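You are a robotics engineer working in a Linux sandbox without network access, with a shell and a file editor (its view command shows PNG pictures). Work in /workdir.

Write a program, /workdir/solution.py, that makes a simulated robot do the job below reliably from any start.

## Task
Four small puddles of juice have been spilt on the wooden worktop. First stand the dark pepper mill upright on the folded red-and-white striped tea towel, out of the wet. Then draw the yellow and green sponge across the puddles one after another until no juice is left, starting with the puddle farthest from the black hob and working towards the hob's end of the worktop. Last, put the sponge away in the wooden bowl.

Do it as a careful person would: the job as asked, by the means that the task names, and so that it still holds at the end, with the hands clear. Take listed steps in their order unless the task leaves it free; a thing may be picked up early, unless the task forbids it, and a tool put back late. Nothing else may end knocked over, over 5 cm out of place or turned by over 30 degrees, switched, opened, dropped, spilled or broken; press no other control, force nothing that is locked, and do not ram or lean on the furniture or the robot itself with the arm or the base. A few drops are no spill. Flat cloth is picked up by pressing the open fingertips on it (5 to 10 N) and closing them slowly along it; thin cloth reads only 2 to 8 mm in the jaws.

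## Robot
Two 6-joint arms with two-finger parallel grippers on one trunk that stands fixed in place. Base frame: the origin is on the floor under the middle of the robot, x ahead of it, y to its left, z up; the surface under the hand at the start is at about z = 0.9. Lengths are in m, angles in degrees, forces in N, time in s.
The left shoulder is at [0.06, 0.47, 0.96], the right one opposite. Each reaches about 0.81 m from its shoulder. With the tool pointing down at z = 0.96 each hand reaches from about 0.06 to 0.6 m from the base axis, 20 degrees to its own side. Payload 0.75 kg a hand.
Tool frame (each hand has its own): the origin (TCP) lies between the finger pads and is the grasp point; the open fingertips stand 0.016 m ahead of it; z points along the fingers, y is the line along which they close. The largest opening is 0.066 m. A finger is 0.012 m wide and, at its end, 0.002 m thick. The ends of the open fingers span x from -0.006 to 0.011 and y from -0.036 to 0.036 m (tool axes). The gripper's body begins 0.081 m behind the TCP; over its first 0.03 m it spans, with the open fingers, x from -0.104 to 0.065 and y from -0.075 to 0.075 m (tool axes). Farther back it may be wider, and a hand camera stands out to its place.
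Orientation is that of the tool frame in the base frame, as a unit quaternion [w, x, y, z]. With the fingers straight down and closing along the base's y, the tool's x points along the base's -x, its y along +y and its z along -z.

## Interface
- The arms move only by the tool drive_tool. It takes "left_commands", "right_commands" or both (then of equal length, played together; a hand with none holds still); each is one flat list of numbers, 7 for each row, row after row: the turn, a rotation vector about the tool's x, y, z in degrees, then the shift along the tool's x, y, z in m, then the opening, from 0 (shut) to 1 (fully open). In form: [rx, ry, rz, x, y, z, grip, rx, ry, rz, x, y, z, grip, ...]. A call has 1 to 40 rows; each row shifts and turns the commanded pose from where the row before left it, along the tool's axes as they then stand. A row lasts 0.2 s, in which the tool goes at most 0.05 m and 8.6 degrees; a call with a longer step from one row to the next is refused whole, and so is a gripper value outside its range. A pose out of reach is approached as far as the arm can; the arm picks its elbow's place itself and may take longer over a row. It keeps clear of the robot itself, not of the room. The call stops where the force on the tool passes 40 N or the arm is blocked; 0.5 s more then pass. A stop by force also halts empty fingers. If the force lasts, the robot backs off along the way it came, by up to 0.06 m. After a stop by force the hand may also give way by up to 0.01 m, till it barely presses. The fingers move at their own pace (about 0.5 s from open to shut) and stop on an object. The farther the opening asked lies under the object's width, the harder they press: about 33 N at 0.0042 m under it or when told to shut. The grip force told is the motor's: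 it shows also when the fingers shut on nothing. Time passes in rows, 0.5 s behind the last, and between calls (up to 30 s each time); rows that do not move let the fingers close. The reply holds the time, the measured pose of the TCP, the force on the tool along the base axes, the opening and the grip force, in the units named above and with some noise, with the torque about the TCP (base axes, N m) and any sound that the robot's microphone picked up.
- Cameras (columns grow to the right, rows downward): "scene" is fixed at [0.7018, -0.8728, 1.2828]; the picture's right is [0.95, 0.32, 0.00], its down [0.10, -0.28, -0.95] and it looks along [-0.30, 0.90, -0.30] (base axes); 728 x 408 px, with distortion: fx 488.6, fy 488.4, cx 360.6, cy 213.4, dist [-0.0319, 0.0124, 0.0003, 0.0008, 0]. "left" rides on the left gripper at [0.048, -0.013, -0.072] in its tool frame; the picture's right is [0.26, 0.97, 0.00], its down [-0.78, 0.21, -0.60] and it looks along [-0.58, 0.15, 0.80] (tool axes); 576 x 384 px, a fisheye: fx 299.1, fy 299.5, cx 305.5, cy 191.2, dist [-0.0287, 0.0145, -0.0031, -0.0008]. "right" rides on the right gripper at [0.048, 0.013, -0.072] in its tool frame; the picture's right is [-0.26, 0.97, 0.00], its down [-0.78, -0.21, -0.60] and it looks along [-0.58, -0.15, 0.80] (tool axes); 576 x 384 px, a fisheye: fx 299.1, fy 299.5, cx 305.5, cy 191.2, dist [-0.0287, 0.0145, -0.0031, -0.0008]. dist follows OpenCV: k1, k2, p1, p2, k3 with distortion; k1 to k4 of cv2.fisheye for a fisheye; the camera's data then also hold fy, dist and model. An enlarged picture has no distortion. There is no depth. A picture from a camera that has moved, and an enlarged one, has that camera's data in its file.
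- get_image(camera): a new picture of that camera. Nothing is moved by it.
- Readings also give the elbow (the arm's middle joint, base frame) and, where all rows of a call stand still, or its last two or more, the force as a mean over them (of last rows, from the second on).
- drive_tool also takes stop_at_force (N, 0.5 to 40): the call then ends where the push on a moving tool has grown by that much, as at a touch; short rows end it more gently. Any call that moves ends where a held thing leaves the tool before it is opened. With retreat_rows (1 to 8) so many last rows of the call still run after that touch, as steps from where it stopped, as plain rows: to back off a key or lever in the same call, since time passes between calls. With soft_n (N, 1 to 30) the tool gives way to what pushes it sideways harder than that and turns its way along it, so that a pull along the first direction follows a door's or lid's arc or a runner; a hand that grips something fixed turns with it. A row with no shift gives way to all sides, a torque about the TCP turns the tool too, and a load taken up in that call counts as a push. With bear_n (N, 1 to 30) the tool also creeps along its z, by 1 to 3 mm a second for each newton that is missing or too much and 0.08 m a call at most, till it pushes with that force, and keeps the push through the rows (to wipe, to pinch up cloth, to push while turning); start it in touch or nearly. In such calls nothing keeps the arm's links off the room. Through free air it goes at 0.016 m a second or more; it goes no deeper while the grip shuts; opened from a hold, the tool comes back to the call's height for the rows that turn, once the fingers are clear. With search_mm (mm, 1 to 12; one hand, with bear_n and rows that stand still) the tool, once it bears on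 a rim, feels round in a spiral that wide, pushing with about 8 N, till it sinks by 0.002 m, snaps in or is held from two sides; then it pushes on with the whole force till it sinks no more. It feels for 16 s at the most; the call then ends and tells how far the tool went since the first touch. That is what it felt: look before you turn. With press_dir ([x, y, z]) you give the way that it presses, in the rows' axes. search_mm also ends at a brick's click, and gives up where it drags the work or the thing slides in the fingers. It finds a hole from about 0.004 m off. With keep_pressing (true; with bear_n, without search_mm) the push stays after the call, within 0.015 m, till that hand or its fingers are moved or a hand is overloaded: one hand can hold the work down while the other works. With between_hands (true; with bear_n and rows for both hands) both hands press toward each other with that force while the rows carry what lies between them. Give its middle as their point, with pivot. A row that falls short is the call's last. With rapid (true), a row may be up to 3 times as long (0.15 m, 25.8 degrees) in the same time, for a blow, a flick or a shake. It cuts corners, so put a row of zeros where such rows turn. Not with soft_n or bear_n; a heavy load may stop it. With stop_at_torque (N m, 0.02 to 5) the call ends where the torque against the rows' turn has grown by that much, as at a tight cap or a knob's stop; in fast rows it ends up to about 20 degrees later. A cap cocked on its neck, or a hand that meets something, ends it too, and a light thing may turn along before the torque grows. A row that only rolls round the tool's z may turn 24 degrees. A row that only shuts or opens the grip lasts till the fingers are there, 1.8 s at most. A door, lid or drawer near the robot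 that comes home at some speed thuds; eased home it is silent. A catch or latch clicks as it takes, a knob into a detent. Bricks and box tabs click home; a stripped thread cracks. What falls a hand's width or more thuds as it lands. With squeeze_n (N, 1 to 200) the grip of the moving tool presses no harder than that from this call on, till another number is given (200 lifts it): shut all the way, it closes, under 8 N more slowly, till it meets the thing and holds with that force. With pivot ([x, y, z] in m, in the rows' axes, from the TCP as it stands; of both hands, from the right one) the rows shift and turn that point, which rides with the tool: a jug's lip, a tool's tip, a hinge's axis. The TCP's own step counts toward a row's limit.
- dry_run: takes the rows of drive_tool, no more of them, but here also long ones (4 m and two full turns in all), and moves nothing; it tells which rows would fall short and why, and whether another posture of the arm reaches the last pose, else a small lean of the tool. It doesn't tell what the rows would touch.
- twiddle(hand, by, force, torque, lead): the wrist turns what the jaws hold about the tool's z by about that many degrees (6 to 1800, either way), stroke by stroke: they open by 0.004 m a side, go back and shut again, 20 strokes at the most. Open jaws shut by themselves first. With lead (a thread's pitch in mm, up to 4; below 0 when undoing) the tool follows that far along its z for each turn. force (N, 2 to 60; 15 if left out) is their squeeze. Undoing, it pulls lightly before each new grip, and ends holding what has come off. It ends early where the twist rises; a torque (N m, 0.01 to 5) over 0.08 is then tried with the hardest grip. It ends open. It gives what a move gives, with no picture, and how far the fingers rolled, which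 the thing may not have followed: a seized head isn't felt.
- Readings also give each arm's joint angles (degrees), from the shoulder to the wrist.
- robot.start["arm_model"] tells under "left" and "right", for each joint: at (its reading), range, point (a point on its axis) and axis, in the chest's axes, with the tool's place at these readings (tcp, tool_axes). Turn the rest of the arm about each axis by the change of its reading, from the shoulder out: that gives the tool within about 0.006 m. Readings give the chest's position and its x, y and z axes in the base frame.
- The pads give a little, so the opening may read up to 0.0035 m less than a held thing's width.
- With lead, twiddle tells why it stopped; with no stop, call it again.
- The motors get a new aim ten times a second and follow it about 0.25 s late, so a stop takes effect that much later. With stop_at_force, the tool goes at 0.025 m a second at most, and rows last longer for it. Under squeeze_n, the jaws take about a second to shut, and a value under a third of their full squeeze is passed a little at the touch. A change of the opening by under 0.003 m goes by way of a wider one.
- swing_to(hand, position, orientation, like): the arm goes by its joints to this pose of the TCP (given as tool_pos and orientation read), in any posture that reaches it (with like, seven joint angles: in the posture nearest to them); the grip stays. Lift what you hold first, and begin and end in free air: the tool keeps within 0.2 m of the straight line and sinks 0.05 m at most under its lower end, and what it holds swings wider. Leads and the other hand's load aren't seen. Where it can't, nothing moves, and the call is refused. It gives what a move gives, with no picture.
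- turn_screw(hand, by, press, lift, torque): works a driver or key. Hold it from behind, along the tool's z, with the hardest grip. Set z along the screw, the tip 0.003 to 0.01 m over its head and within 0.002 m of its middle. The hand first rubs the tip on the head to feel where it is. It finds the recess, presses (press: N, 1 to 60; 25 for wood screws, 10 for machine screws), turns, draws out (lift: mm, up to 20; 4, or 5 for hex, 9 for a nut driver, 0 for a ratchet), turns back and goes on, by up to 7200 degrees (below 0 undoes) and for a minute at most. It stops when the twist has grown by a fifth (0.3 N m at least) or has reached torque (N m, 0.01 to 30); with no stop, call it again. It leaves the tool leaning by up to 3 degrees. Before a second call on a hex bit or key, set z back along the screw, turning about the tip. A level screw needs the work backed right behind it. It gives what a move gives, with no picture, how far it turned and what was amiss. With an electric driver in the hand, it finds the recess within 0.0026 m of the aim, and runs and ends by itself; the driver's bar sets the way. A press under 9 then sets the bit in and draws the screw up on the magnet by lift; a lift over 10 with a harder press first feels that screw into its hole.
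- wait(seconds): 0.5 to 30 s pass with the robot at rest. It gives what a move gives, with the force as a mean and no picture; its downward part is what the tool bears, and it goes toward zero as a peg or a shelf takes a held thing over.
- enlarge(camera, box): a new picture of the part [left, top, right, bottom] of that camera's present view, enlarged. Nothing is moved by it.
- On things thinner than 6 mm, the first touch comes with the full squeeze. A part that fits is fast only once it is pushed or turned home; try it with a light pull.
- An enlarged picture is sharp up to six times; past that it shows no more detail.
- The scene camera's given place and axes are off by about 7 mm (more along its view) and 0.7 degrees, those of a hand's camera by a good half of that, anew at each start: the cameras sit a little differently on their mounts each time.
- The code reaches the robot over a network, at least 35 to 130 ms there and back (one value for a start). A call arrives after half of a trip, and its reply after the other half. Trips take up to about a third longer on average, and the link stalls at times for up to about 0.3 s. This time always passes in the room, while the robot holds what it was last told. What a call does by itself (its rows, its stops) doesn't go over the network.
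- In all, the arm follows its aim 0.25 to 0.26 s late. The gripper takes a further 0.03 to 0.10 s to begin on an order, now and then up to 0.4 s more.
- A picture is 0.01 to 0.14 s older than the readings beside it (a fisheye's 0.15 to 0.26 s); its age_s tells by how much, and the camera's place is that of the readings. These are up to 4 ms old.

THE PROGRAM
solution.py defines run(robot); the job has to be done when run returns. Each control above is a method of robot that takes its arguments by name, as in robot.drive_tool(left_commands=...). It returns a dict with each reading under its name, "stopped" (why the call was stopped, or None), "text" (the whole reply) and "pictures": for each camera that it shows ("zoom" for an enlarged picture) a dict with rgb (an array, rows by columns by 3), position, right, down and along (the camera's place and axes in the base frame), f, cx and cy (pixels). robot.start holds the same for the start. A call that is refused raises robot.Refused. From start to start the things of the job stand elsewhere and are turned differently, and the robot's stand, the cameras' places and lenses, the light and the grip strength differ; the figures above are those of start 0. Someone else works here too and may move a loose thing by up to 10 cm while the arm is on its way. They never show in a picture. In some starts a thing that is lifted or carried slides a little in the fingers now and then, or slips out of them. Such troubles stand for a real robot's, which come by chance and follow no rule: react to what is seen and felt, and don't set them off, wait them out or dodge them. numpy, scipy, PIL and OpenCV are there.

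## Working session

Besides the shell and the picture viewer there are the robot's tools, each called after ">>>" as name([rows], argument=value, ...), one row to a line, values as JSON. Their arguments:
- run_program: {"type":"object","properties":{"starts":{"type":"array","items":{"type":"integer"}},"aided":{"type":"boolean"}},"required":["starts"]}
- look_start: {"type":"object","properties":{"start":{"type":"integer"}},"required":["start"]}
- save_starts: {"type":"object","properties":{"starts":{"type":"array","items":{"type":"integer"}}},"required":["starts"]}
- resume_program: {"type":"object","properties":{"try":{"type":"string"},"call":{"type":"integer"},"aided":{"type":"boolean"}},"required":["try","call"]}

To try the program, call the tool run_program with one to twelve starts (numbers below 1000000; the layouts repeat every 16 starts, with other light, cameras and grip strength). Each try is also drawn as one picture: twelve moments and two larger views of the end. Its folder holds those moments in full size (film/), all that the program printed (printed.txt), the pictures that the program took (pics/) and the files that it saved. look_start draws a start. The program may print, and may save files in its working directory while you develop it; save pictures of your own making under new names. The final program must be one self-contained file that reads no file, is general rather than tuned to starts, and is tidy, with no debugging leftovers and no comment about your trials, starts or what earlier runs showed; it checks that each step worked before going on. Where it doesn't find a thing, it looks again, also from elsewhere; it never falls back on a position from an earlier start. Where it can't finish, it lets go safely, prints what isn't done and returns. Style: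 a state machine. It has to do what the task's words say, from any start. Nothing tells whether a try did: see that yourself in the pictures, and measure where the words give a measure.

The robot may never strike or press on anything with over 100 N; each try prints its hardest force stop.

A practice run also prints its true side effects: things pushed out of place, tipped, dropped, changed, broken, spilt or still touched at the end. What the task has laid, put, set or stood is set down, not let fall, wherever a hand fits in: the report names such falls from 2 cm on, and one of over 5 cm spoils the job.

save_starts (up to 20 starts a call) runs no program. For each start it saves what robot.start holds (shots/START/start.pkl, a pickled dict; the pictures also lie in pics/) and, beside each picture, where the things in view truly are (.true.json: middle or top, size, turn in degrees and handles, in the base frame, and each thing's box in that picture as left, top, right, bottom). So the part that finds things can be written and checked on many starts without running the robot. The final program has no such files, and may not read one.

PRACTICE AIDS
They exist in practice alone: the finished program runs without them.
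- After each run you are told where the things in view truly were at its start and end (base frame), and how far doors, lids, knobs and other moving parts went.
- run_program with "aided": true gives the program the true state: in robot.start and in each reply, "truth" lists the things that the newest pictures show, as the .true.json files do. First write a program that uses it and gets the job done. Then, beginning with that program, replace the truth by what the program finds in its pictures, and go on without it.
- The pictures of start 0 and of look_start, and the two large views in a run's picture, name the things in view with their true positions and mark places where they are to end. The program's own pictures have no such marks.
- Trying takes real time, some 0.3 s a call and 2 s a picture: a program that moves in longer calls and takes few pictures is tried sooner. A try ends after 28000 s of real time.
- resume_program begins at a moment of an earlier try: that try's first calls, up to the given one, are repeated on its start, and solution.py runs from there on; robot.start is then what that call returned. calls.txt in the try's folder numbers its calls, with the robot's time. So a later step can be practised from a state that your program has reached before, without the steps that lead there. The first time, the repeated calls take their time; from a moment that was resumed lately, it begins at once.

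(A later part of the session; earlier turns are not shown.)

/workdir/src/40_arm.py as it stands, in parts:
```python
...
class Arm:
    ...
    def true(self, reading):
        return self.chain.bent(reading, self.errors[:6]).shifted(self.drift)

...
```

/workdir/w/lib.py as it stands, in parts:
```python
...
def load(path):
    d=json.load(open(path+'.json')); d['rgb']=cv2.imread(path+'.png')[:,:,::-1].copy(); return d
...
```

View /workdir/runs/041_start221/film.png

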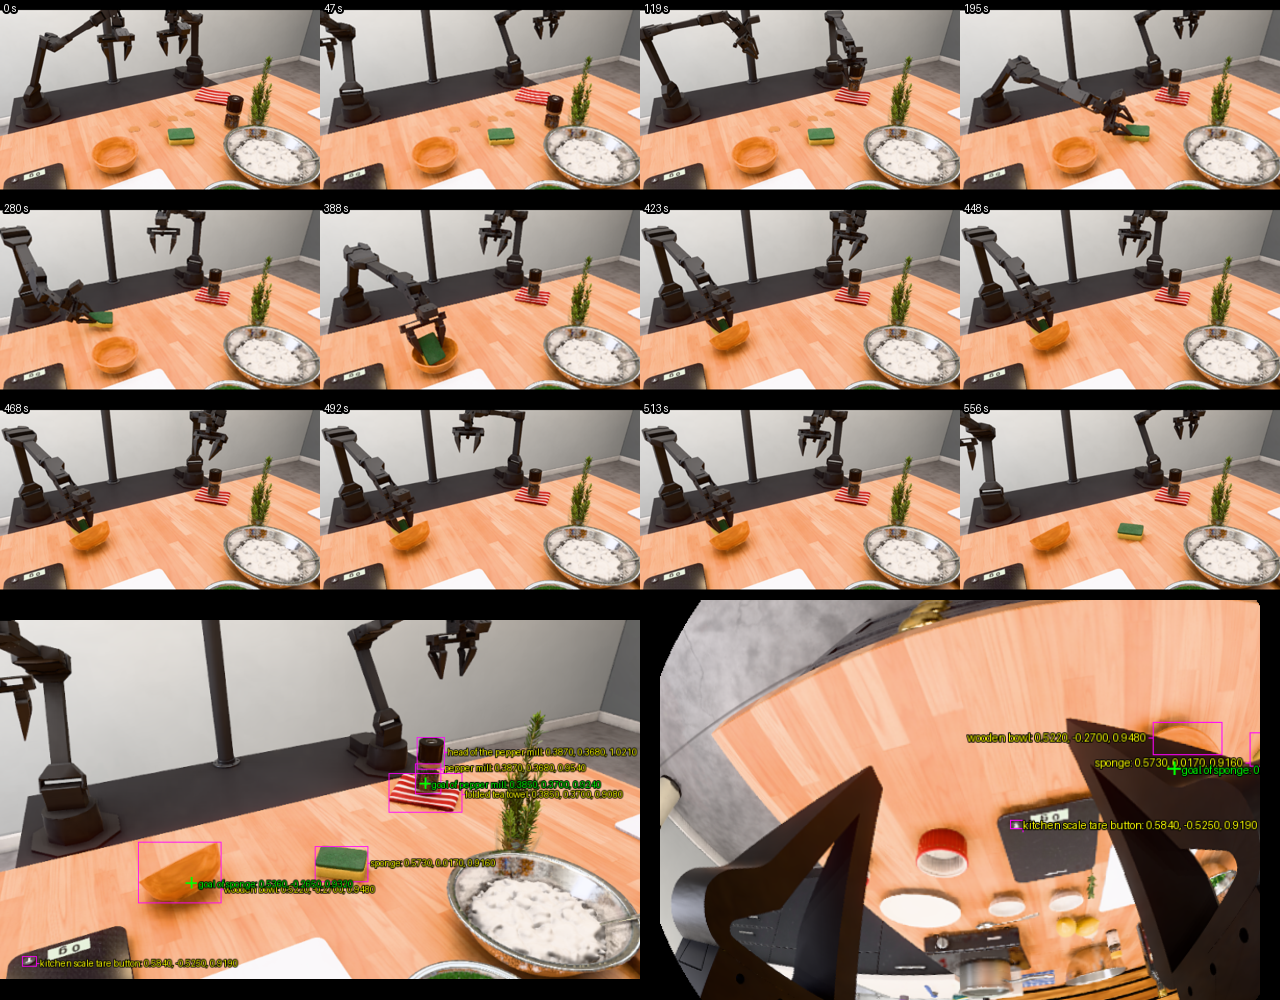

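```bash
cd /workdir; sed -n '/STOW\|stow_sponge/,$p' runs/041_start221/notes.txt | head -60; cat w/pick.py; cat w/calls.py; cat w/track.py; cat w/replay.py
```

```text
[150] == stow_sponge
[153] find bowl 2 [ 0.629  -0.2265  0.9   ] 0 0.83
[156] find bowl 2 [ 0.6282 -0.2266  0.9   ] 0 0.86
[156] release [ 0.6137 -0.2347  0.9681] 23.1785 30.1114
[159] 
[165] overlap 1.0 0.8086
[167] overlap 1.0 0.8189
[176] overlap 0.3848 0.9177
[178] overlap 0.5998 0.9088
[187] overlap 0.7992 0.6156
[189] overlap 0.7646 0.6019
[198] overlap 0.4225 0.9017
[200] overlap 0.4659 0.9171
[209] overlap 0.8071 0.5807
[211] overlap 0.7928 0.5983
[220] overlap 0.822 0.619
[222] overlap 0.7927 0.5957
[228] took 0.0379 5.0
[228] SETBACK the sponge sticks in the open fingers
[228] == recover
[228] == choose
[228] == stow_sponge
[230] find bowl 2 [ 0.6236 -0.227   0.9   ] 0 0.53
[235] find bowl 2 [ 0.4894 -0.2777  0.9   ] 0 0.28
[238] find bowl 3 [ 0.4918 -0.2788  0.9   ] 0 0.22
[241] find bowl 4 [ 0.492  -0.2791  0.9   ] 0 0.23
[241] SETBACK the bowl is not to be seen
[241] == recover
[241] == choose
[241] == stow_sponge
[244] find bowl 2 [ 0.4892 -0.2777  0.9   ] 0 0.24
[247] find bowl 3 [ 0.4924 -0.2788  0.9   ] 0 0.22
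[250] find bowl 4 [ 0.4926 -0.2791  0.9   ] 0 0.22
[250] SETBACK the bowl is not to be seen
[250] == recover
[250] == choose
[250] == stow_sponge
[253] find bowl 2 [ 0.4895 -0.2778  0.9   ] 0 0.26
[256] find bowl 3 [ 0.4924 -0.2787  0.9   ] 0 0.23
[259] find bowl 4 [ 0.4926 -0.2792  0.9   ] 0 0.22
[259] SETBACK the bowl is not to be seen
[259] == recover
[259] == choose
[259] == stow_sponge
[262] find bowl 2 [ 0.4894 -0.2776  0.9   ] 0 0.24
[265] find bowl 3 [ 0.4927 -0.2786  0.9   ] 0 0.22
[268] find bowl 4 [ 0.4924 -0.2792  0.9   ] 0 0.22
[268] SETBACK the bowl is not to be seen
[268] == recover
[268] == choose
[268] == stow_sponge
[271] find bowl 2 [ 0.5627 -0.3057  0.9   ] 0 0.27
[274] find bowl 3 [ 0.4928 -0.2789  0.9   ] 0 0.23
[277] find bowl 4 [ 0.493  -0.2795  0.9   ] 0 0.22
[277] SETBACK the bowl is not to be seen
[277] == recover
[277] == choose
[277] == stow_sponge
[280] find bowl 2 [ 0.4896 -0.2776  0.9   ] 0 0.26
[283] find bowl 3 [ 0.4922 -0.2787  0.9   ] 0 0.22
# pick.py ncols RUN:call ... -> a.png
from lib import *
import sys,replay
ims=[];C={}
for a in sys.argv[2:]:
    run,c=a.split(':')
    if run not in C: C[run]=pickle.load(open(f'../runs/{run}/log.pkl','rb'))['log']
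    for c in c.split(','):
        i=int(c)-1
        while not C[run][i][2]['pictures']: i+=1
        im=cv2.imdecode(list(C[run][i][2]['pictures'].values())[0]['rgb'],1)
        w=1600//int(sys.argv[1]);im=cv2.resize(im,(w,w*2//3),interpolation=cv2.INTER_AREA);cv2.putText(im,f'{run} {i+1}',(4,16),0,0.55,(0,0,255),2);ims.append(im)
save('a',grid(ims,int(sys.argv[1])))
import pickle,sys,numpy as np
run,a,b=sys.argv[1],int(sys.argv[2]),int(sys.argv[3])
D=pickle.load(open(f'/workdir/runs/{run}/log.pkl','rb'))
for i,(name,k,r) in enumerate(D['log']):
    if a<=i+1<=b and 't' in r:
        h='left' if 'left_commands' in k or k.get('hand')=='left' else 'right'
        c=k.get(h+'_commands');o={x:y for x,y in k.items() if 'commands' not in x}
        print(i+1,name,h,len(c)//7 if c else '',o,'t',r['t'],r[h+'_tool_pos'],r[h+'_wrist_force'],r[h+'_finger_gap'],r[h+'_grasp_force'],r['stopped'] or '',r['text'][:int(sys.argv[4])] if len(sys.argv)>4 else '')
import pickle,sys,numpy as np
D=pickle.load(open(f'/workdir/runs/{sys.argv[1]}/log.pkl','rb'));last={}
for i,(name,k,r) in enumerate(D['log']):
    for t in r.get('truth') or []:
        if t['name'] in sys.argv[2:]:
            c=np.array(t['centre'])
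            if t['name'] not in last or np.abs(c-last[t['name']]).max()>0.0015:
                print(i+1,name,k.get('camera',''),t['name'],c,t.get('tilt',''));last[t['name']]=c
import pickle,cv2,sys,types,numpy as np
def unpack(r):
    r=dict(r);r['pictures']={k:dict(v,rgb=cv2.imdecode(v['rgb'],1)) for k,v in r.get('pictures',{}).items()};return r
class Done(BaseException): pass
class Replay:
    class Refused(Exception): pass
    def __init__(s,run):
        D=pickle.load(open(f'/workdir/runs/{run}/log.pkl','rb'));s.start=unpack(D['start']);s.log=D['log'];s.i=0;s.truth=None
    def __getattr__(s,name):
        def call(**k):
            if s.i>=len(s.log) or s.log[s.i][0]!=name: raise Done(f'{s.i} {name}')
            s.i+=1;r=unpack(s.log[s.i-1][2])
            if r.get('truth'): s.truth={t['name']:t for t in r['truth']}
            return r
        return call
def module(path):
    m=types.ModuleType('sol');sys.modules['sol']=m;exec(compile(open(path).read(),path,'exec'),m.__dict__);return m
def current():
    import glob
    m=types.ModuleType('cur');sys.modules['cur']=m
    for f in sorted(glob.glob('/workdir/src/[0-9]*.py')): exec(compile(open(f).read(),f,'exec'),m.__dict__)
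    m.dbg=lambda *a:None
    return m
def views(run):
    """all views of a run, posed as the run posed them (cached)"""
    import os
    f=f'/workdir/runs/{run}/views.pkl'
    if not os.path.exists(f):
        m=module(f'/workdir/runs/{run}/solution.py');V=[];init=m.View.__init__;r=Replay(run)
        def spy(s,p): init(s,p);V.append((s,p,r.i))
        m.View.__init__=spy;m._LOG=r.log
        try: m._run(r)
        except Done as e: print('diverged',e)
        except Exception as e: print('exc',repr(e))
        pickle.dump([(dict(p,rgb=cv2.imencode('.png',p['rgb'])[1]),tuple(v.pose),np.packbits(v.blind),i,r.log[i-1][1].get('camera'),r.log[i-1][2].get('truth')) for v,p,i in V if i>0 and r.log[i-1][0] in('get_image','enlarge')],open(f,'wb'))
    return pickle.load(open(f,'rb'))
def load(m,run):
    out=[]
    for p,pose,blind,i,cam,truth in views(run):
        v=m.View(dict(p,rgb=cv2.imdecode(p['rgb'],1)));v.pose=m.Pose(*pose);v.blind=np.unpackbits(blind)[:v.blind.size].reshape(v.blind.shape)>0;v.call=i;v.cam=cam;v.truth={t['name']:t for t in truth or []};out.append(v)
    return out
if __name__=='__main__':
    for r in sys.argv[1:]: views(r)
```

```bash
cd /workdir/w; python3 pick.py 4 041_start221:163,165,167,174,176,178,185,187,189,196,198,207,209,220,229,230; python3 calls.py 041_start221 150 236
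```

```text
151 drive_tool left 7 {} t 287.2 [0.3269, 0.1464, 1.1496] [9.5, -11.3, 9.3] 0.0659 0.0  
154 drive_tool right 15 {} t 294.0 [0.4802, -0.2893, 0.9732] [-14.2, -7.3, -3.4] 0.0428 5.1  
157 drive_tool right 5 {} t 298.0 [0.4879, -0.2844, 1.03] [0.4, -0.9, -10.0] 0.0428 5.7  
158 drive_tool right 10 {} t 300.6 [0.6166, -0.2283, 1.0273] [-23.4, -10.4, -8.6] 0.0428 6.1  
159 drive_tool right 9 {} t 302.9 [0.6164, -0.2274, 0.9704] [4.6, 1.9, 7.9] 0.0429 5.6  
160 drive_tool right 1 {} t 304.3 [0.6156, -0.2274, 0.9702] [-10.4, -4.1, -3.4] 0.0657 0.6  
161 drive_tool right 5 {} t 305.9 [0.6157, -0.2274, 0.9995] [-1.7, 0.1, -9.5] 0.0658 0.0  
162 drive_tool right 6 {} t 307.6 [0.6129, -0.2213, 1.0051] [0.0, -1.7, -10.1] 0.0658 0.2  
164 drive_tool right 7 {} t 309.7 [0.6204, -0.238, 1.0063] [10.2, 4.7, 0.7] 0.0658 0.3  
166 drive_tool right 7 {} t 311.7 [0.612, -0.2201, 1.0058] [-5.1, -3.9, -5.4] 0.0658 0.3  
168 drive_tool right 3 {} t 313.0 [0.6161, -0.2278, 1.0012] [12.1, 7.1, 5.2] 0.0658 0.4  
169 drive_tool right 5 {} t 314.6 [0.6173, -0.2299, 0.971] [3.3, 3.0, 7.7] 0.0658 0.1  
170 drive_tool right 5 {} t 316.1 [0.6167, -0.2302, 0.9632] [-8.8, -2.8, 0.8] 0.0658 0.2  
171 drive_tool right 5 {} t 317.7 [0.617, -0.2296, 0.9735] [7.0, 2.0, -6.1] 0.0658 0.2  
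172 drive_tool right 5 {} t 319.3 [0.616, -0.2287, 1.0006] [-0.9, -1.5, -9.4] 0.0658 0.1  
173 drive_tool right 6 {} t 321.0 [0.6128, -0.2201, 1.0073] [-2.0, -2.0, -9.0] 0.0658 0.0  
175 drive_tool right 7 {} t 323.1 [0.6193, -0.2368, 1.0083] [8.9, 3.9, -1.0] 0.0658 0.1  
177 drive_tool right 7 {} t 325.2 [0.6123, -0.2217, 1.007] [-7.4, -4.5, -6.9] 0.0658 0.1  
179 drive_tool right 3 {} t 326.5 [0.6152, -0.2286, 1.0017] [11.8, 5.8, 5.6] 0.0658 0.1  
180 drive_tool right 5 {} t 328.0 [0.6173, -0.2294, 0.9712] [5.0, 2.0, 7.7] 0.0658 0.0  
181 drive_tool right 5 {} t 329.6 [0.6164, -0.2293, 0.9655] [4.9, 0.9, 7.4] 0.0658 0.3  
182 drive_tool right 5 {} t 331.4 [0.6169, -0.2286, 0.9728] [-1.5, -1.8, -9.3] 0.0658 0.0  
183 drive_tool right 5 {} t 332.9 [0.6169, -0.2292, 1.0009] [-1.4, -0.3, -9.2] 0.0658 0.1  
184 drive_tool right 6 {} t 334.7 [0.6123, -0.2198, 1.0056] [2.7, 0.2, -6.8] 0.0658 0.0  
186 drive_tool right 7 {} t 336.8 [0.6194, -0.2371, 1.0067] [1.4, 0.8, -4.0] 0.0658 0.0  
188 drive_tool right 7 {} t 338.9 [0.6122, -0.2202, 1.0073] [-2.8, -1.7, -3.7] 0.0658 0.1  
190 drive_tool right 3 {} t 340.2 [0.6149, -0.2278, 0.9984] [14.1, 6.1, 4.9] 0.0658 0.1  
191 drive_tool right 5 {} t 341.8 [0.6163, -0.2288, 0.9699] [4.1, 2.4, 6.2] 0.0658 0.1  
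192 drive_tool right 7 {} t 343.8 [0.6165, -0.2294, 0.9663] [-22.4, -7.9, -4.6] 0.0658 0.1  
193 drive_tool right 7 {} t 345.8 [0.6167, -0.2294, 0.9725] [-1.5, -2.3, -8.8] 0.0658 0.1  
194 drive_tool right 5 {} t 347.3 [0.6165, -0.2286, 1.0] [-0.9, -0.6, -9.5] 0.0658 0.2  
195 drive_tool right 6 {} t 349.1 [0.6127, -0.2201, 1.0055] [0.5, -0.1, -8.7] 0.0658 0.1  
197 drive_tool right 7 {} t 351.2 [0.6196, -0.2379, 1.0069] [-7.3, -1.9, -8.2] 0.0658 0.1  
199 drive_tool right 7 {} t 353.3 [0.6127, -0.221, 1.0061] [1.4, -0.3, -3.1] 0.0658 0.1  
201 drive_tool right 3 {} t 354.6 [0.6157, -0.2287, 1.0002] [13.8, 6.3, 5.2] 0.0658 0.0  
202 drive_tool right 5 {} t 356.1 [0.6158, -0.2285, 0.9699] [4.4, 1.7, 7.3] 0.0658 0.1  
203 drive_tool right 7 {} t 358.1 [0.6163, -0.228, 0.9667] [-20.6, -11.6, -4.1] 0.0658 0.1  
204 drive_tool right 7 {} t 360.1 [0.6156, -0.2279, 0.9736] [-2.7, 0.4, -8.8] 0.0658 0.1  
205 drive_tool right 5 {} t 361.6 [0.6153, -0.2287, 1.0024] [-1.9, 0.7, -9.3] 0.0658 0.0  
206 drive_tool right 6 {} t 363.4 [0.6116, -0.2196, 1.0083] [-1.6, -1.2, -9.0] 0.0658 0.0  
208 drive_tool right 7 {} t 365.5 [0.6195, -0.2371, 1.01] [18.5, 8.0, 3.9] 0.0658 0.0  
210 drive_tool right 7 {} t 367.6 [0.6118, -0.2199, 1.0102] [0.5, 0.0, -1.6] 0.0658 0.0  
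212 drive_tool right 3 {} t 368.9 [0.6152, -0.2276, 1.0036] [10.9, 5.3, 5.4] 0.0658 0.0  
213 drive_tool right 5 {} t 370.4 [0.617, -0.2278, 0.9704] [4.1, 2.4, 6.9] 0.0658 0.0  
214 drive_tool right 9 {} t 372.8 [0.6159, -0.2287, 0.9675] [-21.6, -7.2, -4.3] 0.0658 0.2  
215 drive_tool right 9 {} t 375.2 [0.6164, -0.2301, 0.9731] [0.3, -1.3, -8.2] 0.0658 0.1  
216 drive_tool right 5 {} t 376.8 [0.6166, -0.2287, 1.001] [-0.1, -0.5, -9.7] 0.0658 0.0  
217 drive_tool right 6 {} t 378.5 [0.6124, -0.2205, 1.0065] [0.7, -0.7, -9.8] 0.0658 0.1  
219 drive_tool right 7 {} t 380.6 [0.6197, -0.2369, 1.0078] [2.5, 1.6, -4.9] 0.0658 0.1  
221 drive_tool right 7 {} t 382.7 [0.6121, -0.22, 1.0083] [8.7, 2.9, 0.7] 0.0658 0.0  
223 drive_tool right 3 {} t 384.1 [0.616, -0.2286, 1.0021] [12.5, 7.1, 6.9] 0.0658 0.0  
224 drive_tool right 5 {} t 385.6 [0.6153, -0.2289, 0.9714] [4.4, 1.6, 6.7] 0.0658 0.1  
225 drive_tool right 9 {} t 388.0 [0.6165, -0.2272, 0.9676] [-20.7, -10.5, -3.7] 0.0658 0.7  
226 drive_tool right 9 {} t 390.4 [0.616, -0.2285, 0.9734] [13.1, 6.3, -3.0] 0.0658 0.1  
227 drive_tool right 1 {'squeeze_n': 9} t 393.5 [0.616, -0.2278, 0.9759] [7.9, 4.7, -3.3] 0.0391 5.5  
228 drive_tool right 3 {} t 394.7 [0.6161, -0.2279, 0.9764] [12.8, 5.1, -1.2] 0.0379 5.0  
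231 drive_tool right 4 {} t 397.9 [0.6166, -0.2284, 1.0164] [-1.9, -1.4, -9.7] 0.0365 5.5  
232 drive_tool right 9 {} t 400.3 [0.4798, -0.2848, 1.016] [16.1, 6.0, 2.8] 0.035 5.5  
233 drive_tool right 6 {} t 402.1 [0.4788, -0.2846, 0.9757] [2.0, 0.7, 8.8] 0.035 5.6  
236 drive_tool left 8 {} t 406.3 [0.4234, 0.2557, 1.1538] [-13.9, 2.6, -10.9] 0.0659 0.1  
```

View /workdir/w/a.png

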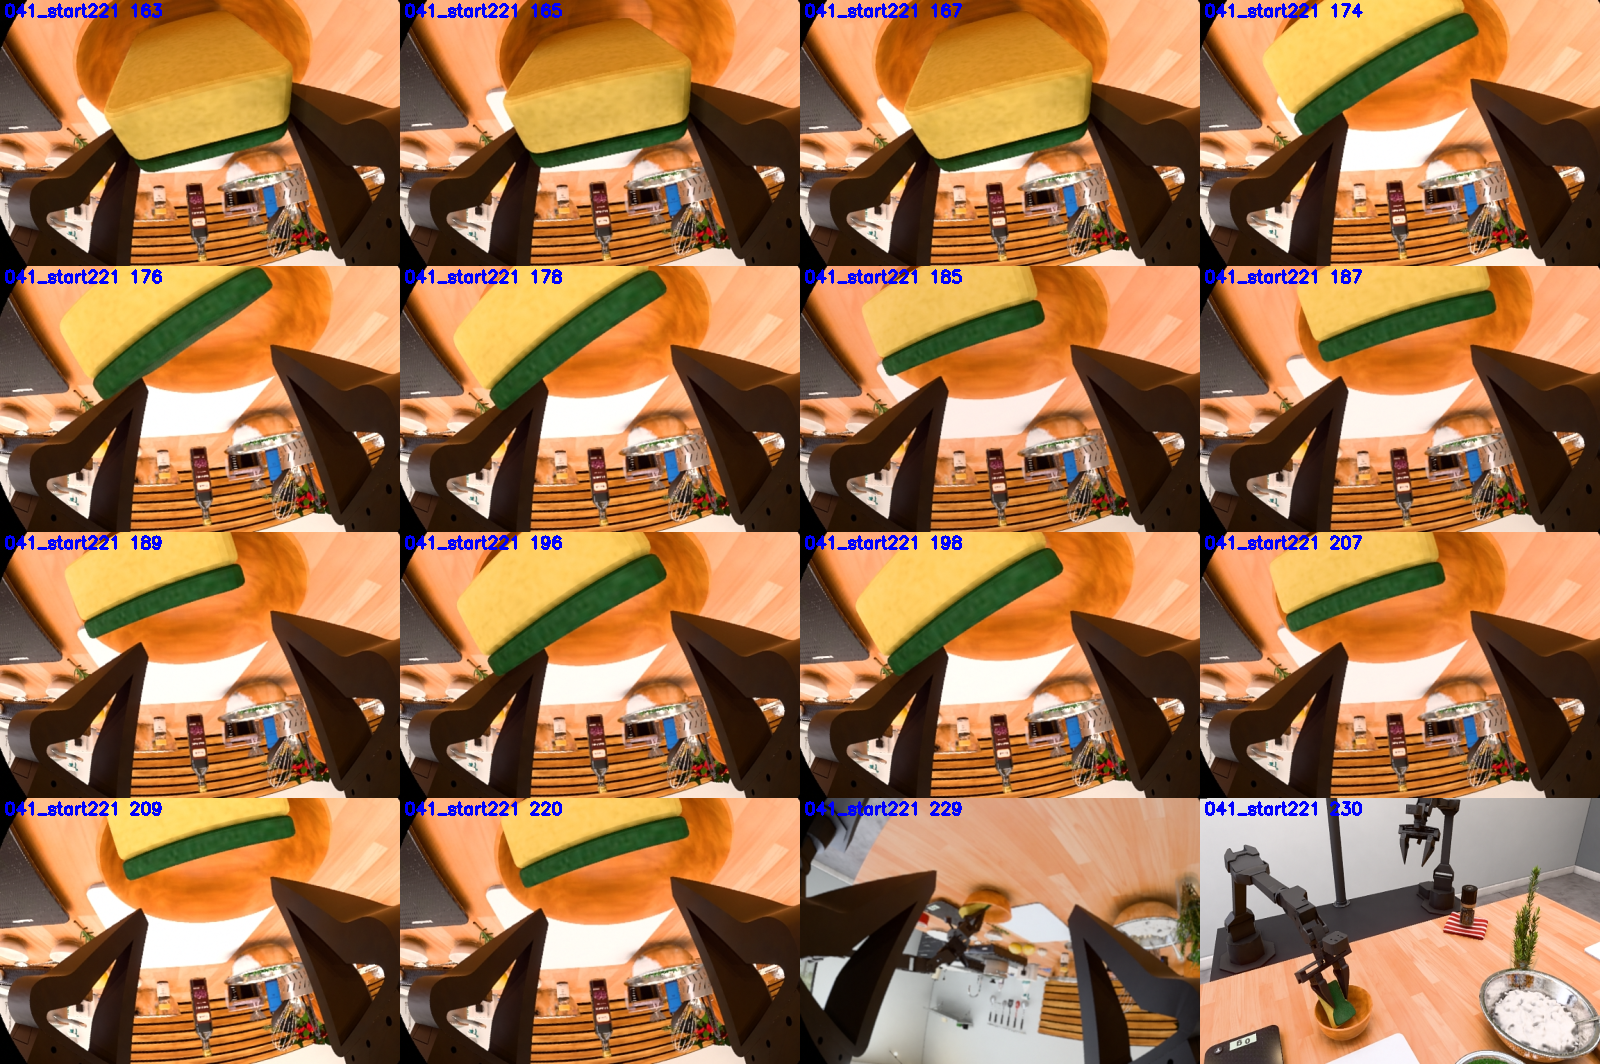

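```bash
cd /workdir/w; cat entry.py; cat es.sh; cat t_sway.py; cat lib.py; ls ../runs | tr '\n' ' '; python3 - <<'E'
import json,glob
d=json.load(open(sorted(glob.glob('/workdir/shots/1000/pics/*scene*.true.json'))[0]))
for t in (d if isinstance(d,list) else d.get('things',d)):
    if t['name'] in('sponge','wooden bowl'): print(t)
E
```

```text
# ---- entry experiment (development only)
_rng = np.random.default_rng()
def _truth(job):
    t = job.robot.truth["sponge"]; return np.array(t["centre"])
def grip_sponge(self):
    arm, hold, _ = self.plan
    arm.move((self.thing(SPONGE).pose @ hold).drawn_back(0.045, 0.05), speed=0.08, pause=2)
    if not self.seen_in_place(arm, SPONGE, 0.01):
        return self.approach_sponge
    way = plan_straddle(arm, self.thing(SPONGE).pose @ hold, self.thing(SPONGE), self.obstacles(SPONGE))
    grip = self.plan = way[-1]
    across = unit(at_height(way[2].p - way[1].p, 0)); across = grip.R[:, 1] * np.sign(across @ grip.R[:, 1])
    lags, log = [], []
    c0 = _truth(self)
    for i, pose in enumerate(way):
        arm.move(pose, speed=0.03)
        d = _truth(self) - c0
        if i: log.append(f"[{(arm.pose.p - pose.p) @ across * 1000:.1f} {(arm.pose.p - pose.p)[2] * 1000:.1f} > {d @ across * 1000:.0f} {d[2] * 1000:.0f}]")
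        lags.append(arm.pose.p[2] - pose.p[2])
    dbg("ENTRY", "TIPPED" if d[2] > 0.0015 else "clean", round((lags[-1] - lags[1]) * 1000, 1), round(grip.heading), round(grip.tilt), round(float(across @ grip.R[:, 1])), *log)
    if self.visits[self.grip_sponge] >= 10:
        return None
    if lags[-1] > lags[1] + 0.0035:
        self.leave_sponge()
        raise Setback("a finger caught on the sponge's edge")
    if not arm.take(self.thing(SPONGE)._replace(p=(grip @ hold.inverse()).p), SPONGE_SQUEEZE, 0.01):
        return None
    arm.move(grip.drawn_back(0.005, 0.02), speed=0.04)
    point = np.array([_rng.uniform(0.5, 0.56), _rng.uniform(-0.1, 0.0), TOP])
    while self.thing(BOWL).beside(point) < 0.11: point[1] += 0.01
    self.plan = arm.holding(Sighting(SPONGE, point, bearing(arm, point) + _rng.uniform(-25, 15)).pose)
    return self.regrip_sponge
Job.grip_sponge = grip_sponge
_survey = Job.survey
def survey(self):
    nxt = _survey(self); self.mill_done = True
    return nxt
Job.survey = survey
cd /workdir; for f in runs/$1*/notes.txt; do echo "$f: $(grep ENTRY $f | awk '{printf "%s%s ", substr($3,1,1), $4}') | sways $(grep overlap $f | awk '{printf "%.1f ", $4}')"; grep "TIPPED\|SETBACK\|Error" $f | cut -c1-200 | cut -d' ' -f2- | uniq; done
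import glob,re,pickle,os,sys,numpy as np,cv2
exec(''.join(open(f).read() for f in sorted(glob.glob('../src/[0-5]*.py')))); dbg=lambda *a:None
for d in sorted(glob.glob('../runs/0[23]*')):
    if not os.path.exists(d+'/notes.txt') or d<'../runs/022': continue
    L=[(int(m.group(1)),float(m.group(2))) for m in re.finditer(r'\[(\d+)\] overlap (\S+)',open(d+'/notes.txt').read())]
    if not L: continue
    log=pickle.load(open(d+'/log.pkl','rb'))['log']; out=[]
    for c,ov in L:
        ms=[]
        for i in (c-3,c-1):
            p=log[i][2]['pictures'].get('right')
            if p is None: break
            v=View(dict(p,rgb=cv2.imdecode(p['rgb'],1))); ms.append(green_or_yellow(v))
        if len(ms)==2:
            a,b=[np.any(blobs(shrunk(m,2),1)[:1],0) for m in ms]
            out.append(f"{ov:.2f}/{(a&b).sum()/(a|b).sum():.2f}")
    print(d[8:],*out)
import numpy as np, cv2, pickle, json
from scipy.spatial.transform import Rotation as Rot
class Cam:
    def __init__(s,d):
        s.rgb=d.get('rgb'); s.p=np.array(d['position'],float)
        M=np.array([d['right'],d['down'],d['along']],float).T
        u,_,v=np.linalg.svd(M); s.R=u@v
        s.f=np.array([d['f'],d.get('fy',d['f'])]); s.c=np.array([d['cx'],d['cy']]); s.model=d.get('model'); s.k=np.array(d.get('dist',[0]*5),float)
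    def proj(s,P):
        return s.projc((np.asarray(P,float)-s.p)@s.R)
    def projc(s,q):
        if s.model=='fisheye':
            r=np.hypot(q[...,0],q[...,1]); t=np.arctan2(r,q[...,2]); k=s.k
            td=t*(1+k[0]*t**2+k[1]*t**4+k[2]*t**6+k[3]*t**8)
            xy=q[...,:2]*(td/np.maximum(r,1e-12))[...,None]
            xy=np.where((t>1.4)[...,None],1e3,xy)
        else:
            z=np.maximum(q[...,2],1e-6); x=q[...,0]/z;y=q[...,1]/z; r2=np.minimum(x*x+y*y,2);k=s.k
            g=1+k[0]*r2+k[1]*r2*r2+k[4]*r2**3
            xy=np.stack([x*g+2*k[2]*x*y+k[3]*(r2+2*x*x),y*g+k[2]*(r2+2*y*y)+2*k[3]*x*y],-1)
        return xy*s.f+s.c
    def rayc(s,uv):
        d=(np.asarray(uv,float)-s.c)/s.f
        if s.model=='fisheye':
            td=np.linalg.norm(d,axis=-1);t=td.copy();k=s.k
            for _ in range(8): t=td/(1+k[0]*t**2+k[1]*t**4+k[2]*t**6+k[3]*t**8)
            return np.concatenate([d*(np.sin(t)/np.maximum(td,1e-12))[...,None],np.cos(t)[...,None]],-1)
        x=d.copy()
        for _ in range(8):
            q=np.concatenate([x,np.ones(x.shape[:-1]+(1,))],-1); x=x+d-(s.projc(q)-s.c)/s.f
        q=np.concatenate([x,np.ones(x.shape[:-1]+(1,))],-1); return q/np.linalg.norm(q,axis=-1,keepdims=True)
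    def ray(s,uv): return s.rayc(uv)@s.R.T
    def hit(s,uv,z):
        r=s.ray(uv); return s.p+r*((z-s.p[2])/r[...,2])[...,None]
    def ortho(s,x0,x1,y0,y1,res,z=0.9):
        X,Y=np.meshgrid(np.arange(x1,x0,-res),np.arange(y1,y0,-res),indexing='ij')
        uv=s.proj(np.stack([X,Y,np.full_like(X,z)],-1)).astype(np.float32)
        return cv2.remap(s.rgb,uv[...,0],uv[...,1],cv2.INTER_LINEAR)
def load(path):
    d=json.load(open(path+'.json')); d['rgb']=cv2.imread(path+'.png')[:,:,::-1].copy(); return d
def start(s): return pickle.load(open(f'/workdir/shots/{s}/start.pkl','rb'))
def truth(s): return {t['name']:t for t in json.load(open(f'/workdir/shots/{s}/pics/000_scene.true.json'))['things']}
def save(name,rgb): cv2.imwrite('/workdir/w/'+name+'.png',np.ascontiguousarray(rgb[:,:,::-1]) if rgb.ndim==3 else rgb)
def grid(ims,n):
    h=max(i.shape[0] for i in ims);w=max(i.shape[1] for i in ims)
    W=np.zeros((h*((len(ims)+n-1)//n),w*n,3),np.uint8)
    for k,i in enumerate(ims):
        if i.ndim==2:i=np.dstack([i]*3)
        W[k//n*h:k//n*h+i.shape[0],k%n*w:k%n*w+i.shape[1]]=i
    return W
002_start0 003_start0 003_start1 003_start4 003_start5 004_start8 004_start9 005_start14 006_start19 006_start24 006_start25 006_start30 006_start31 007_start0 007_start1 007_start6 008_start14 009_start12 009_start4 010_start13 011_start13 011_start7 012_start13 012_start7 013_start13 013_start14 013_start3 014_start13 014_start14 015_start15 015_start2 015_start6 015_start8 016_start10 016_start11 016_start22 016_start47 017_start10 017_start11 017_start47 018_start100 018_start101 018_start102 018_start103 018_start104 018_start105 018_start106 018_start107 019_start116 019_start118 019_start120 019_start121 020_start120 021_start200 021_start201 021_start202 021_start203 021_start204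 021_start205 021_start206 021_start207 025_start1005 025_start1012 025_start1017 025_start1059 026_start1000 026_start1009 026_start1014 027_start1001 027_start1003 027_start1007 027_start1010 028_start1003 028_start1010 028_start204 029_start1010 029_start1021 029_start1031 029_start204 030_start1003 030_start1010 030_start1021 030_start1031 030_start204 031_start1003 031_start1010 031_start1021 031_start1031 031_start204 032_start1003 032_start1010 032_start1021 032_start1031 032_start204 033_start1021 034_start1010 034_start1021 034_start1031 034_start204 035_start1010 035_start1021 035_start1031 035_start204 036_start1010 036_start1021 036_start1031 036_start204 037_start1004 037_start1010 037_start1021 038_start1004 038_start1010 038_start1021 039_start1010 040_start208 040_start209 040_start210 040_start211 040_start212 040_start213 040_start214 040_start215 041_start216 041_start217 041_start218 041_start219 041_start220 041_start221 041_start222 041_start223 {'name': 'sponge', 'centre': [0.622, -0.183, 0.916], 'corners': [[0.675, -0.175, 0.917], [0.594, -0.137, 0.929], [0.569, -0.191, 0.917], [0.65, -0.229, 0.903]], 'top_z': 0.932, 'box': [419, 284, 483, 317]}
{'name': 'wooden bowl', 'centre': [0.575, -0.37, 0.931], 'size': [0.15, 0.146, 0.062], 'yaw': -173.0, 'tilt': 0, 'foot_top_z': [0.9, 0.962], 'box': [408, 309, 532, 395]}
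```

```bash
cd /workdir; for d in runs/03[6-9]* runs/04*; do [ -f $d/notes.txt ] && echo "$(basename $d) $(grep -E 'release|overlap|took' $d/notes.txt | awk '{ if ($2=="release") printf "| REL %s %s ", $(NF-1), $NF; else if ($2=="took") printf "| took %s ", $3; else printf "%s/%s ", substr($3,1,4), substr($4,1,4)}' | cut -c1-260)"; done
```

```text
036_start1010 | took 0.0447 0.67/0.93 0.69/0.96 0.94/0.53 | took 0.0443 0.97/0.53 | took 0.0431 0.97/0.48 0.96/0.55 | took 0.0465 0.67/0.95 0.67/0.96 0.89/0.97 0.95/0.99 0.64/0.94 0.64/0.92 0.85/0.99 0.87/0.99 0.71/0.96 0.63/0.95 0.97/0.54 | took 0.0445 0.71/0.85 0.69/0.80 
036_start1021 | took 0.0443 0.92/0.55 | took 0.0415 0.96/0.57 | took 0.0429 0.95/0.56 | took 0.0425 0.98/0.55 | took 0.0436 0.94/0.54 | took 0.0407 0.94/0.51 | took 0.041 0.97/0.53 | took 0.0402 0.96/0.52 | took 0.0424 0.97/0.57 
036_start1031 | took 0.0507 0.71/0.99 0.72/0.97 0.93/0.53 | took 0.0496 0.98/0.53 | took 0.0509 0.96/0.55 | took 0.0495 0.97/0.51 | took 0.0507 0.94/0.56 | took 0.0506 0.79/0.92 0.82/0.9 0.94/0.56 | took 0.049 0.70/0.94 0.68/0.97 0.83/0.96 0.80/0.97 0.98/0.55 | took 0.0506 
036_start204 | took 0.0497 0.97/0.53 | took 0.0457 0.98/0.54 | took 0.0499 0.98/0.54 | took 0.0497 0.96/0.52 | took 0.0497 0.96/0.54 | took 0.0498 0.97/0.53 | took 0.0494 0.98/0.53 | took 0.0496 0.96/0.54 | took 0.0499 0.99/0.54 
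037_start1004 | took 0.0554 | took 0.0511 | REL 18.3933 33.898 | took 0.0474 | REL 18.412 32.3177 0.98/0.55 
037_start1010 | took 0.0559 | took 0.0434 | REL 23.2775 29.7887 | took 0.0445 | REL 23.2664 32.2954 0.97/0.55 
037_start1021 | took 0.0566 | took 0.0411 | took 0.044 | REL 23.1612 26.0665 0.98/0.58 
038_start1004 | took 0.0508 | REL 18.3376 27.7298 0.86/0.95 0.80/0.96 0.53/0.79 0.58/0.81 0.98/0.59 
038_start1010 | took 0.0446 
038_start1021 | took 0.0444 | REL 23.1633 29.6908 
039_start1010 | took 0.0446 | took 0.0441 | REL 20.0339 29.9013 0.5/0.40 0.5/0.43 0.85/0.48 
040_start208 | took 0.0553 | took 0.0458 | REL 15.4337 29.8714 0.96/0.57 
040_start209 | took 0.0558 | took 0.0514 | REL 19.2757 29.7692 0.95/0.52 
040_start210 | took 0.0564 | took 0.0437 | REL 23.1953 29.9217 0.97/0.58 
040_start211 | took 0.0564 | took 0.0492 | REL 13.0862 25.8554 0.92/0.53 
040_start212 | took 0.0557 | took 0.0473 | REL 23.3489 29.7903 0.96/0.58 
040_start213 | took 0.0555 | took 0.0443 | REL 18.5842 29.8739 0.76/0.56 0.90/0.63 
040_start214 | took 0.0554 | took 0.0493 | REL 10.5261 27.7037 0.98/0.55 
040_start215 | took 0.0556 | took 0.0471 | REL 24.2449 27.8773 0.93/0.54 
041_start216 | took 0.0563 | took 0.0506 | REL 10.5261 34.0465 0.97/0.56 
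041_start217 | took 0.0567 | took 0.0454 | REL 9.404 19.8092 0.86/0.54 
041_start218 | took 0.0551 | took 0.0512 | REL 20.5772 30.4055 0.95/0.57 
041_start219 | took 0.056 | took 0.0426 | REL 23.2607 29.5445 0.97/0.53 
041_start220 | took 0.0554 | took 0.05 | REL 18.2417 27.9466 0.58/0.92 0.62/0.92 0.98/0.56 
041_start221 | took 0.0568 | took 0.0455 | REL 23.1785 30.1114 1.0/0.80 1.0/0.81 0.38/0.91 0.59/0.90 0.79/0.61 0.76/0.60 0.42/0.90 0.46/0.91 0.80/0.58 0.79/0.59 0.82/0.61 0.79/0.59 | took 0.0379 0.93/0.57 
041_start222 | took 0.0567 | took 0.0498 | REL 18.1642 25.8015 0.99/0.56 
041_start223 | took 0.0567 | took 0.0473 | REL 6.3071 26.1264 0.75/0.99 0.76/0.98 0.78/0.99 0.79/0.99 0.85/0.99 0.87/0.99 0.99/0.57 
```

```bash
cd /workdir/w; grep -n 'overlap\|release' ../runs/041_start223/notes.txt ../runs/041_start220/notes.txt ../runs/041_start222/notes.txt; python3 pick.py 3 041_start223:148,159,170,181 041_start220:159,170 041_start222:153 041_start221:165 041_start217:162
```

```text
../runs/041_start223/notes.txt:89:[140] release [ 0.4797 -0.426   0.9578] 6.3071 26.1264
../runs/041_start223/notes.txt:91:[149] overlap 0.7591 0.9957
../runs/041_start223/notes.txt:92:[151] overlap 0.7622 0.9896
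../runs/041_start223/notes.txt:93:[160] overlap 0.7858 0.9964
../runs/041_start223/notes.txt:94:[162] overlap 0.7988 0.9963
../runs/041_start223/notes.txt:95:[171] overlap 0.8561 0.9915
../runs/041_start223/notes.txt:96:[173] overlap 0.8749 0.9909
../runs/041_start223/notes.txt:97:[182] overlap 0.993 0.5742
../runs/041_start220/notes.txt:93:[151] release [ 0.5585 -0.3063  0.9589] 18.2417 27.9466
../runs/041_start220/notes.txt:95:[160] overlap 0.5864 0.9246
../runs/041_start220/notes.txt:96:[162] overlap 0.6239 0.9215
../runs/041_start220/notes.txt:97:[171] overlap 0.9897 0.5623
../runs/041_start222/notes.txt:93:[144] release [ 0.5663 -0.3046  0.9578] 18.1642 25.8015
../runs/041_start222/notes.txt:95:[153] overlap 0.9908 0.5685
```

View /workdir/w/a.png

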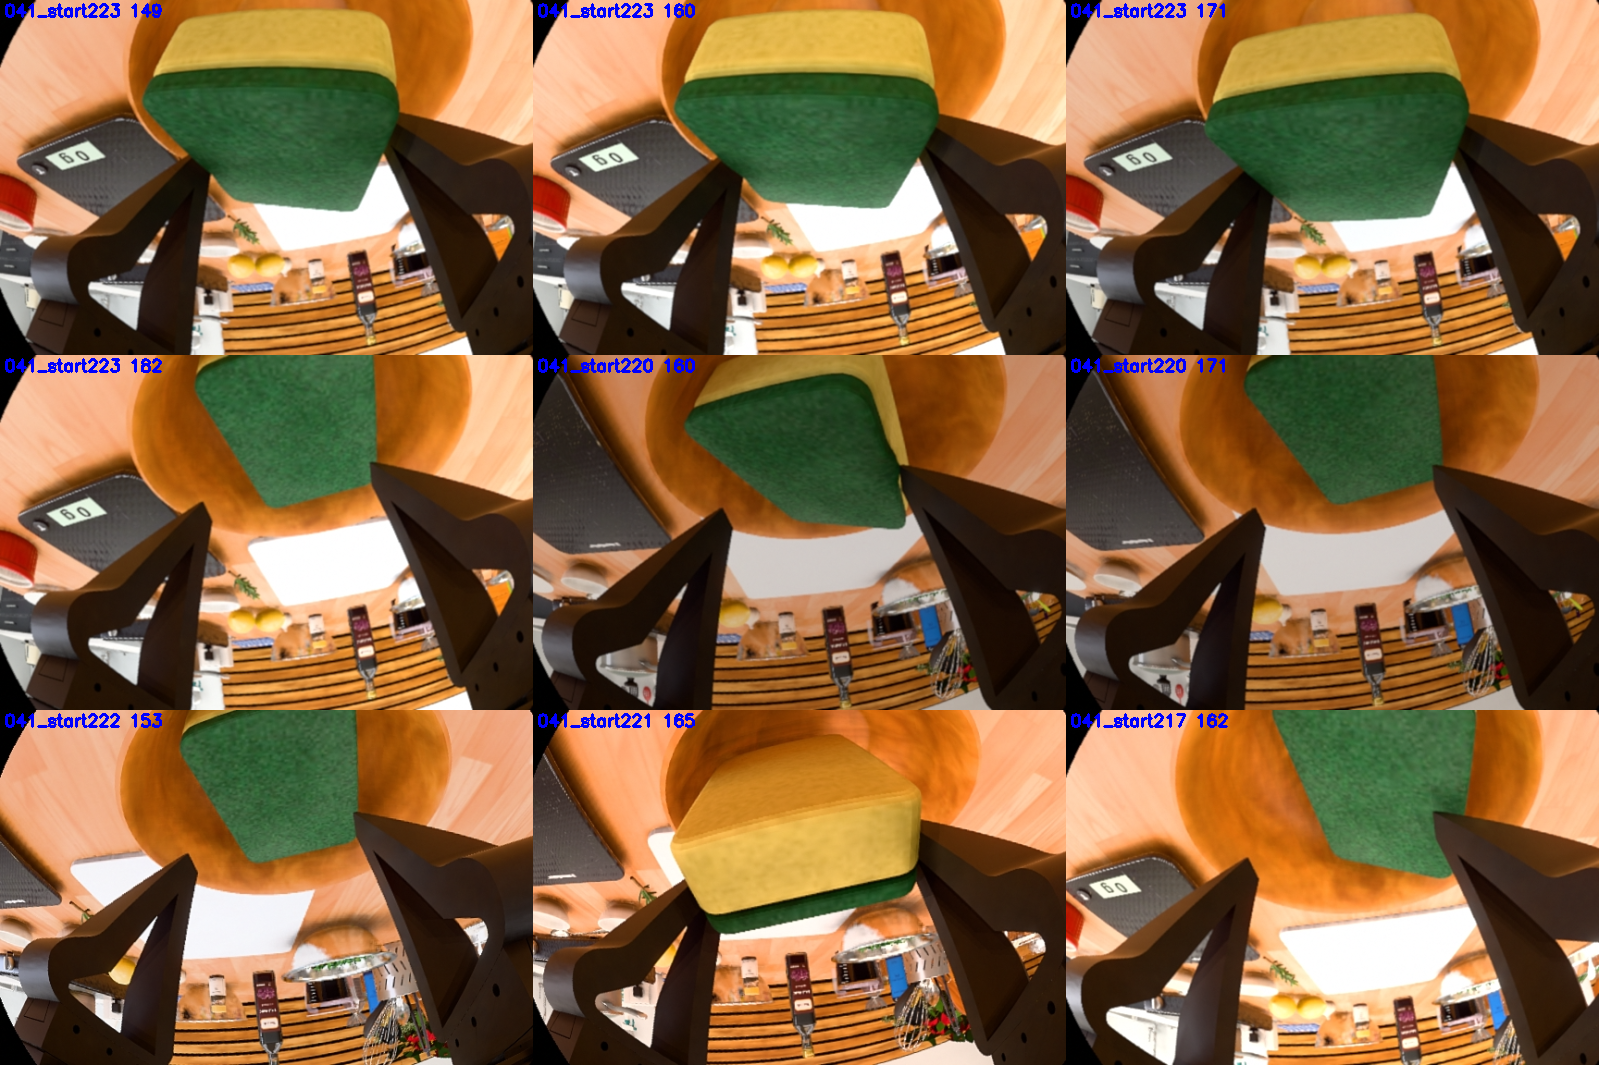

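```bash
cd /workdir; cat > solution.py <<'E'
import numpy as np, cv2
def run(robot):
    ims=[]
    r=robot.get_image(camera="scene"); t={x["name"]:x for x in r["truth"]}["sponge"]; print(t)
    l,tp,rt,b=t["box"]; cx,cy=(l+rt)//2,(tp+b)//2-10
    ims.append(robot.enlarge(camera="scene",box=[cx-62,cy-35,cx+62,cy+35])["pictures"]["zoom"]["rgb"])
    ims.append(robot.get_image(camera="right")["pictures"]["right"]["rgb"])
    for u,v in((215,165),(395,120)):
        ims.append(robot.enlarge(camera="right",box=[u-75,v-50,u+75,v+50])["pictures"]["zoom"]["rgb"])
    ims=[cv2.resize(i,(720,int(720*i.shape[0]/i.shape[1]))) for i in ims]
    W=np.zeros((960,1440,3),np.uint8)
    for k,i in enumerate(ims): W[k//2*480:k//2*480+i.shape[0],k%2*720:k%2*720+720]=i[:480]
    cv2.imwrite("look.png",W[:,:,::-1])
E
```

```text
(no output)
```

>>> resume_program(try="041_start220", call=158, aided=true)

```text
start 220: the program crashed; ended at 308 s after 1 calls; force stops 0; side effects: none; picture: runs/042_start220/film.png
truly, at the start (base frame, m): pepper mill middle [0.582, 0.222, 0.937], turned -40.0 degrees; folded tea towel middle [0.38, 0.301, 0.908], turned 75.0 degrees; sponge middle [0.63, 0.003, 0.916]; wooden bowl middle [0.564, -0.306, 0.931], turned -41.0 degrees
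truly, at the end (base frame, m): pepper mill middle [0.385, 0.3, 0.954], turned -41.0 degrees; folded tea towel middle [0.38, 0.301, 0.908], turned 75.0 degrees; sponge middle [0.563, -0.308, 0.937]; wooden bowl middle [0.564, -0.306, 0.931], turned -41.0 degrees; kitchen scale middle [0.62, -0.52, 0.909], turned -90.0 degrees; head of the pepper mill middle [0.385, 0.3, 1.021], turned to -0.0 degrees (shut 0.0, open 360.0); kitchen scale tare button middle [0.534, -0.575, 0.919], slid to -0.0 (shut 0.0, open 0.002); front white chopping board middle [0.843, -0.275, 0.904], turned -90.0 degrees; dip dish middle [0.85, -0.5, 0.915], turned -90.0 degrees; tied bunch of rosemary middle [0.659, 0.273, 1.055], turned -89.0 degrees; dip dish middle [0.82, -0.64, 0.915], turned -90.0 degrees; steel bowl of chopped herbs middle [0.94, -0.081, 0.935], turned -90.0 degrees
truly, parts that move: kitchen scale tare button slides from 0 (shut) to 2 (open) mm: -0 at the start, -0 to -0 on the way, -0 at the end; head of the pepper mill turns from 0 (shut) to 360 (open) degrees: 0 at the start, 0 to 0 on the way, -0 at the end; right double base unit door turns from 0 (shut) to 108 (open) degrees: 0 at the start, 0 to 0 on the way, 0 at the end
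{'name': 'sponge', 'centre': [0.563, -0.308, 0.937], 'corners': [[0.614, -0.327, 0.924], [0.599, -0.268, 0.947], [0.512, -0.29, 0.95], [0.527, -0.349, 0.928]], 'top_z': 0.955}
Traceback (most recent call last):
  File "solution.py", line 5, in run
    l,tp,rt,b=t["box"]; cx,cy=(l+rt)//2,(tp+b)//2-10
              ~^^^^^^^
KeyError: 'box'
```

>>> resume_program(try="041_start223", call=147, aided=true)

```text
start 223: the program crashed; ended at 275 s after 1 calls; force stops 0; side effects: none; picture: runs/043_start223/film.png
truly, at the start (base frame, m): pepper mill middle [0.582, 0.122, 0.937], turned -40.0 degrees; folded tea towel middle [0.395, 0.262, 0.908], turned 123.0 degrees; sponge middle [0.571, -0.17, 0.916]; wooden bowl middle [0.485, -0.428, 0.931], turned 175.0 degrees
truly, at the end (base frame, m): pepper mill middle [0.396, 0.259, 0.954], turned -39.0 degrees; folded tea towel middle [0.395, 0.262, 0.908], turned 123.0 degrees; sponge middle [0.488, -0.421, 0.94]; wooden bowl middle [0.485, -0.428, 0.931], turned 175.0 degrees; kitchen scale middle [0.62, -0.62, 0.909], turned -90.0 degrees; head of the pepper mill middle [0.396, 0.259, 1.021], turned to -0.0 degrees (shut 0.0, open 360.0); kitchen scale tare button middle [0.534, -0.675, 0.919], slid to -0.0 (shut 0.0, open 0.002); sprig of rosemary middle [0.815, -0.537, 0.909], turned 2.0 degrees; front white chopping board middle [0.843, -0.375, 0.904], turned -90.0 degrees; ramekin middle [0.57, -0.81, 0.923], turned -90.0 degrees; dip dish middle [0.85, -0.6, 0.915], turned -90.0 degrees; tied bunch of rosemary middle [0.659, 0.173, 1.055], turned -89.0 degrees
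truly, parts that move: kitchen scale tare button slides from 0 (shut) to 2 (open) mm: -0 at the start, -0 to -0 on the way, -0 at the end; head of the pepper mill turns from 0 (shut) to 360 (open) degrees: 0 at the start, 0 to 0 on the way, -0 at the end
{'name': 'sponge', 'centre': [0.488, -0.421, 0.94], 'corners': [[0.531, -0.454, 0.948], [0.533, -0.389, 0.943], [0.444, -0.387, 0.932], [0.443, -0.452, 0.939]], 'top_z': 0.968}
Traceback (most recent call last):
  File "solution.py", line 5, in run
    l,tp,rt,b=t["box"]; cx,cy=(l+rt)//2,(tp+b)//2-10
              ~^^^^^^^
KeyError: 'box'
```

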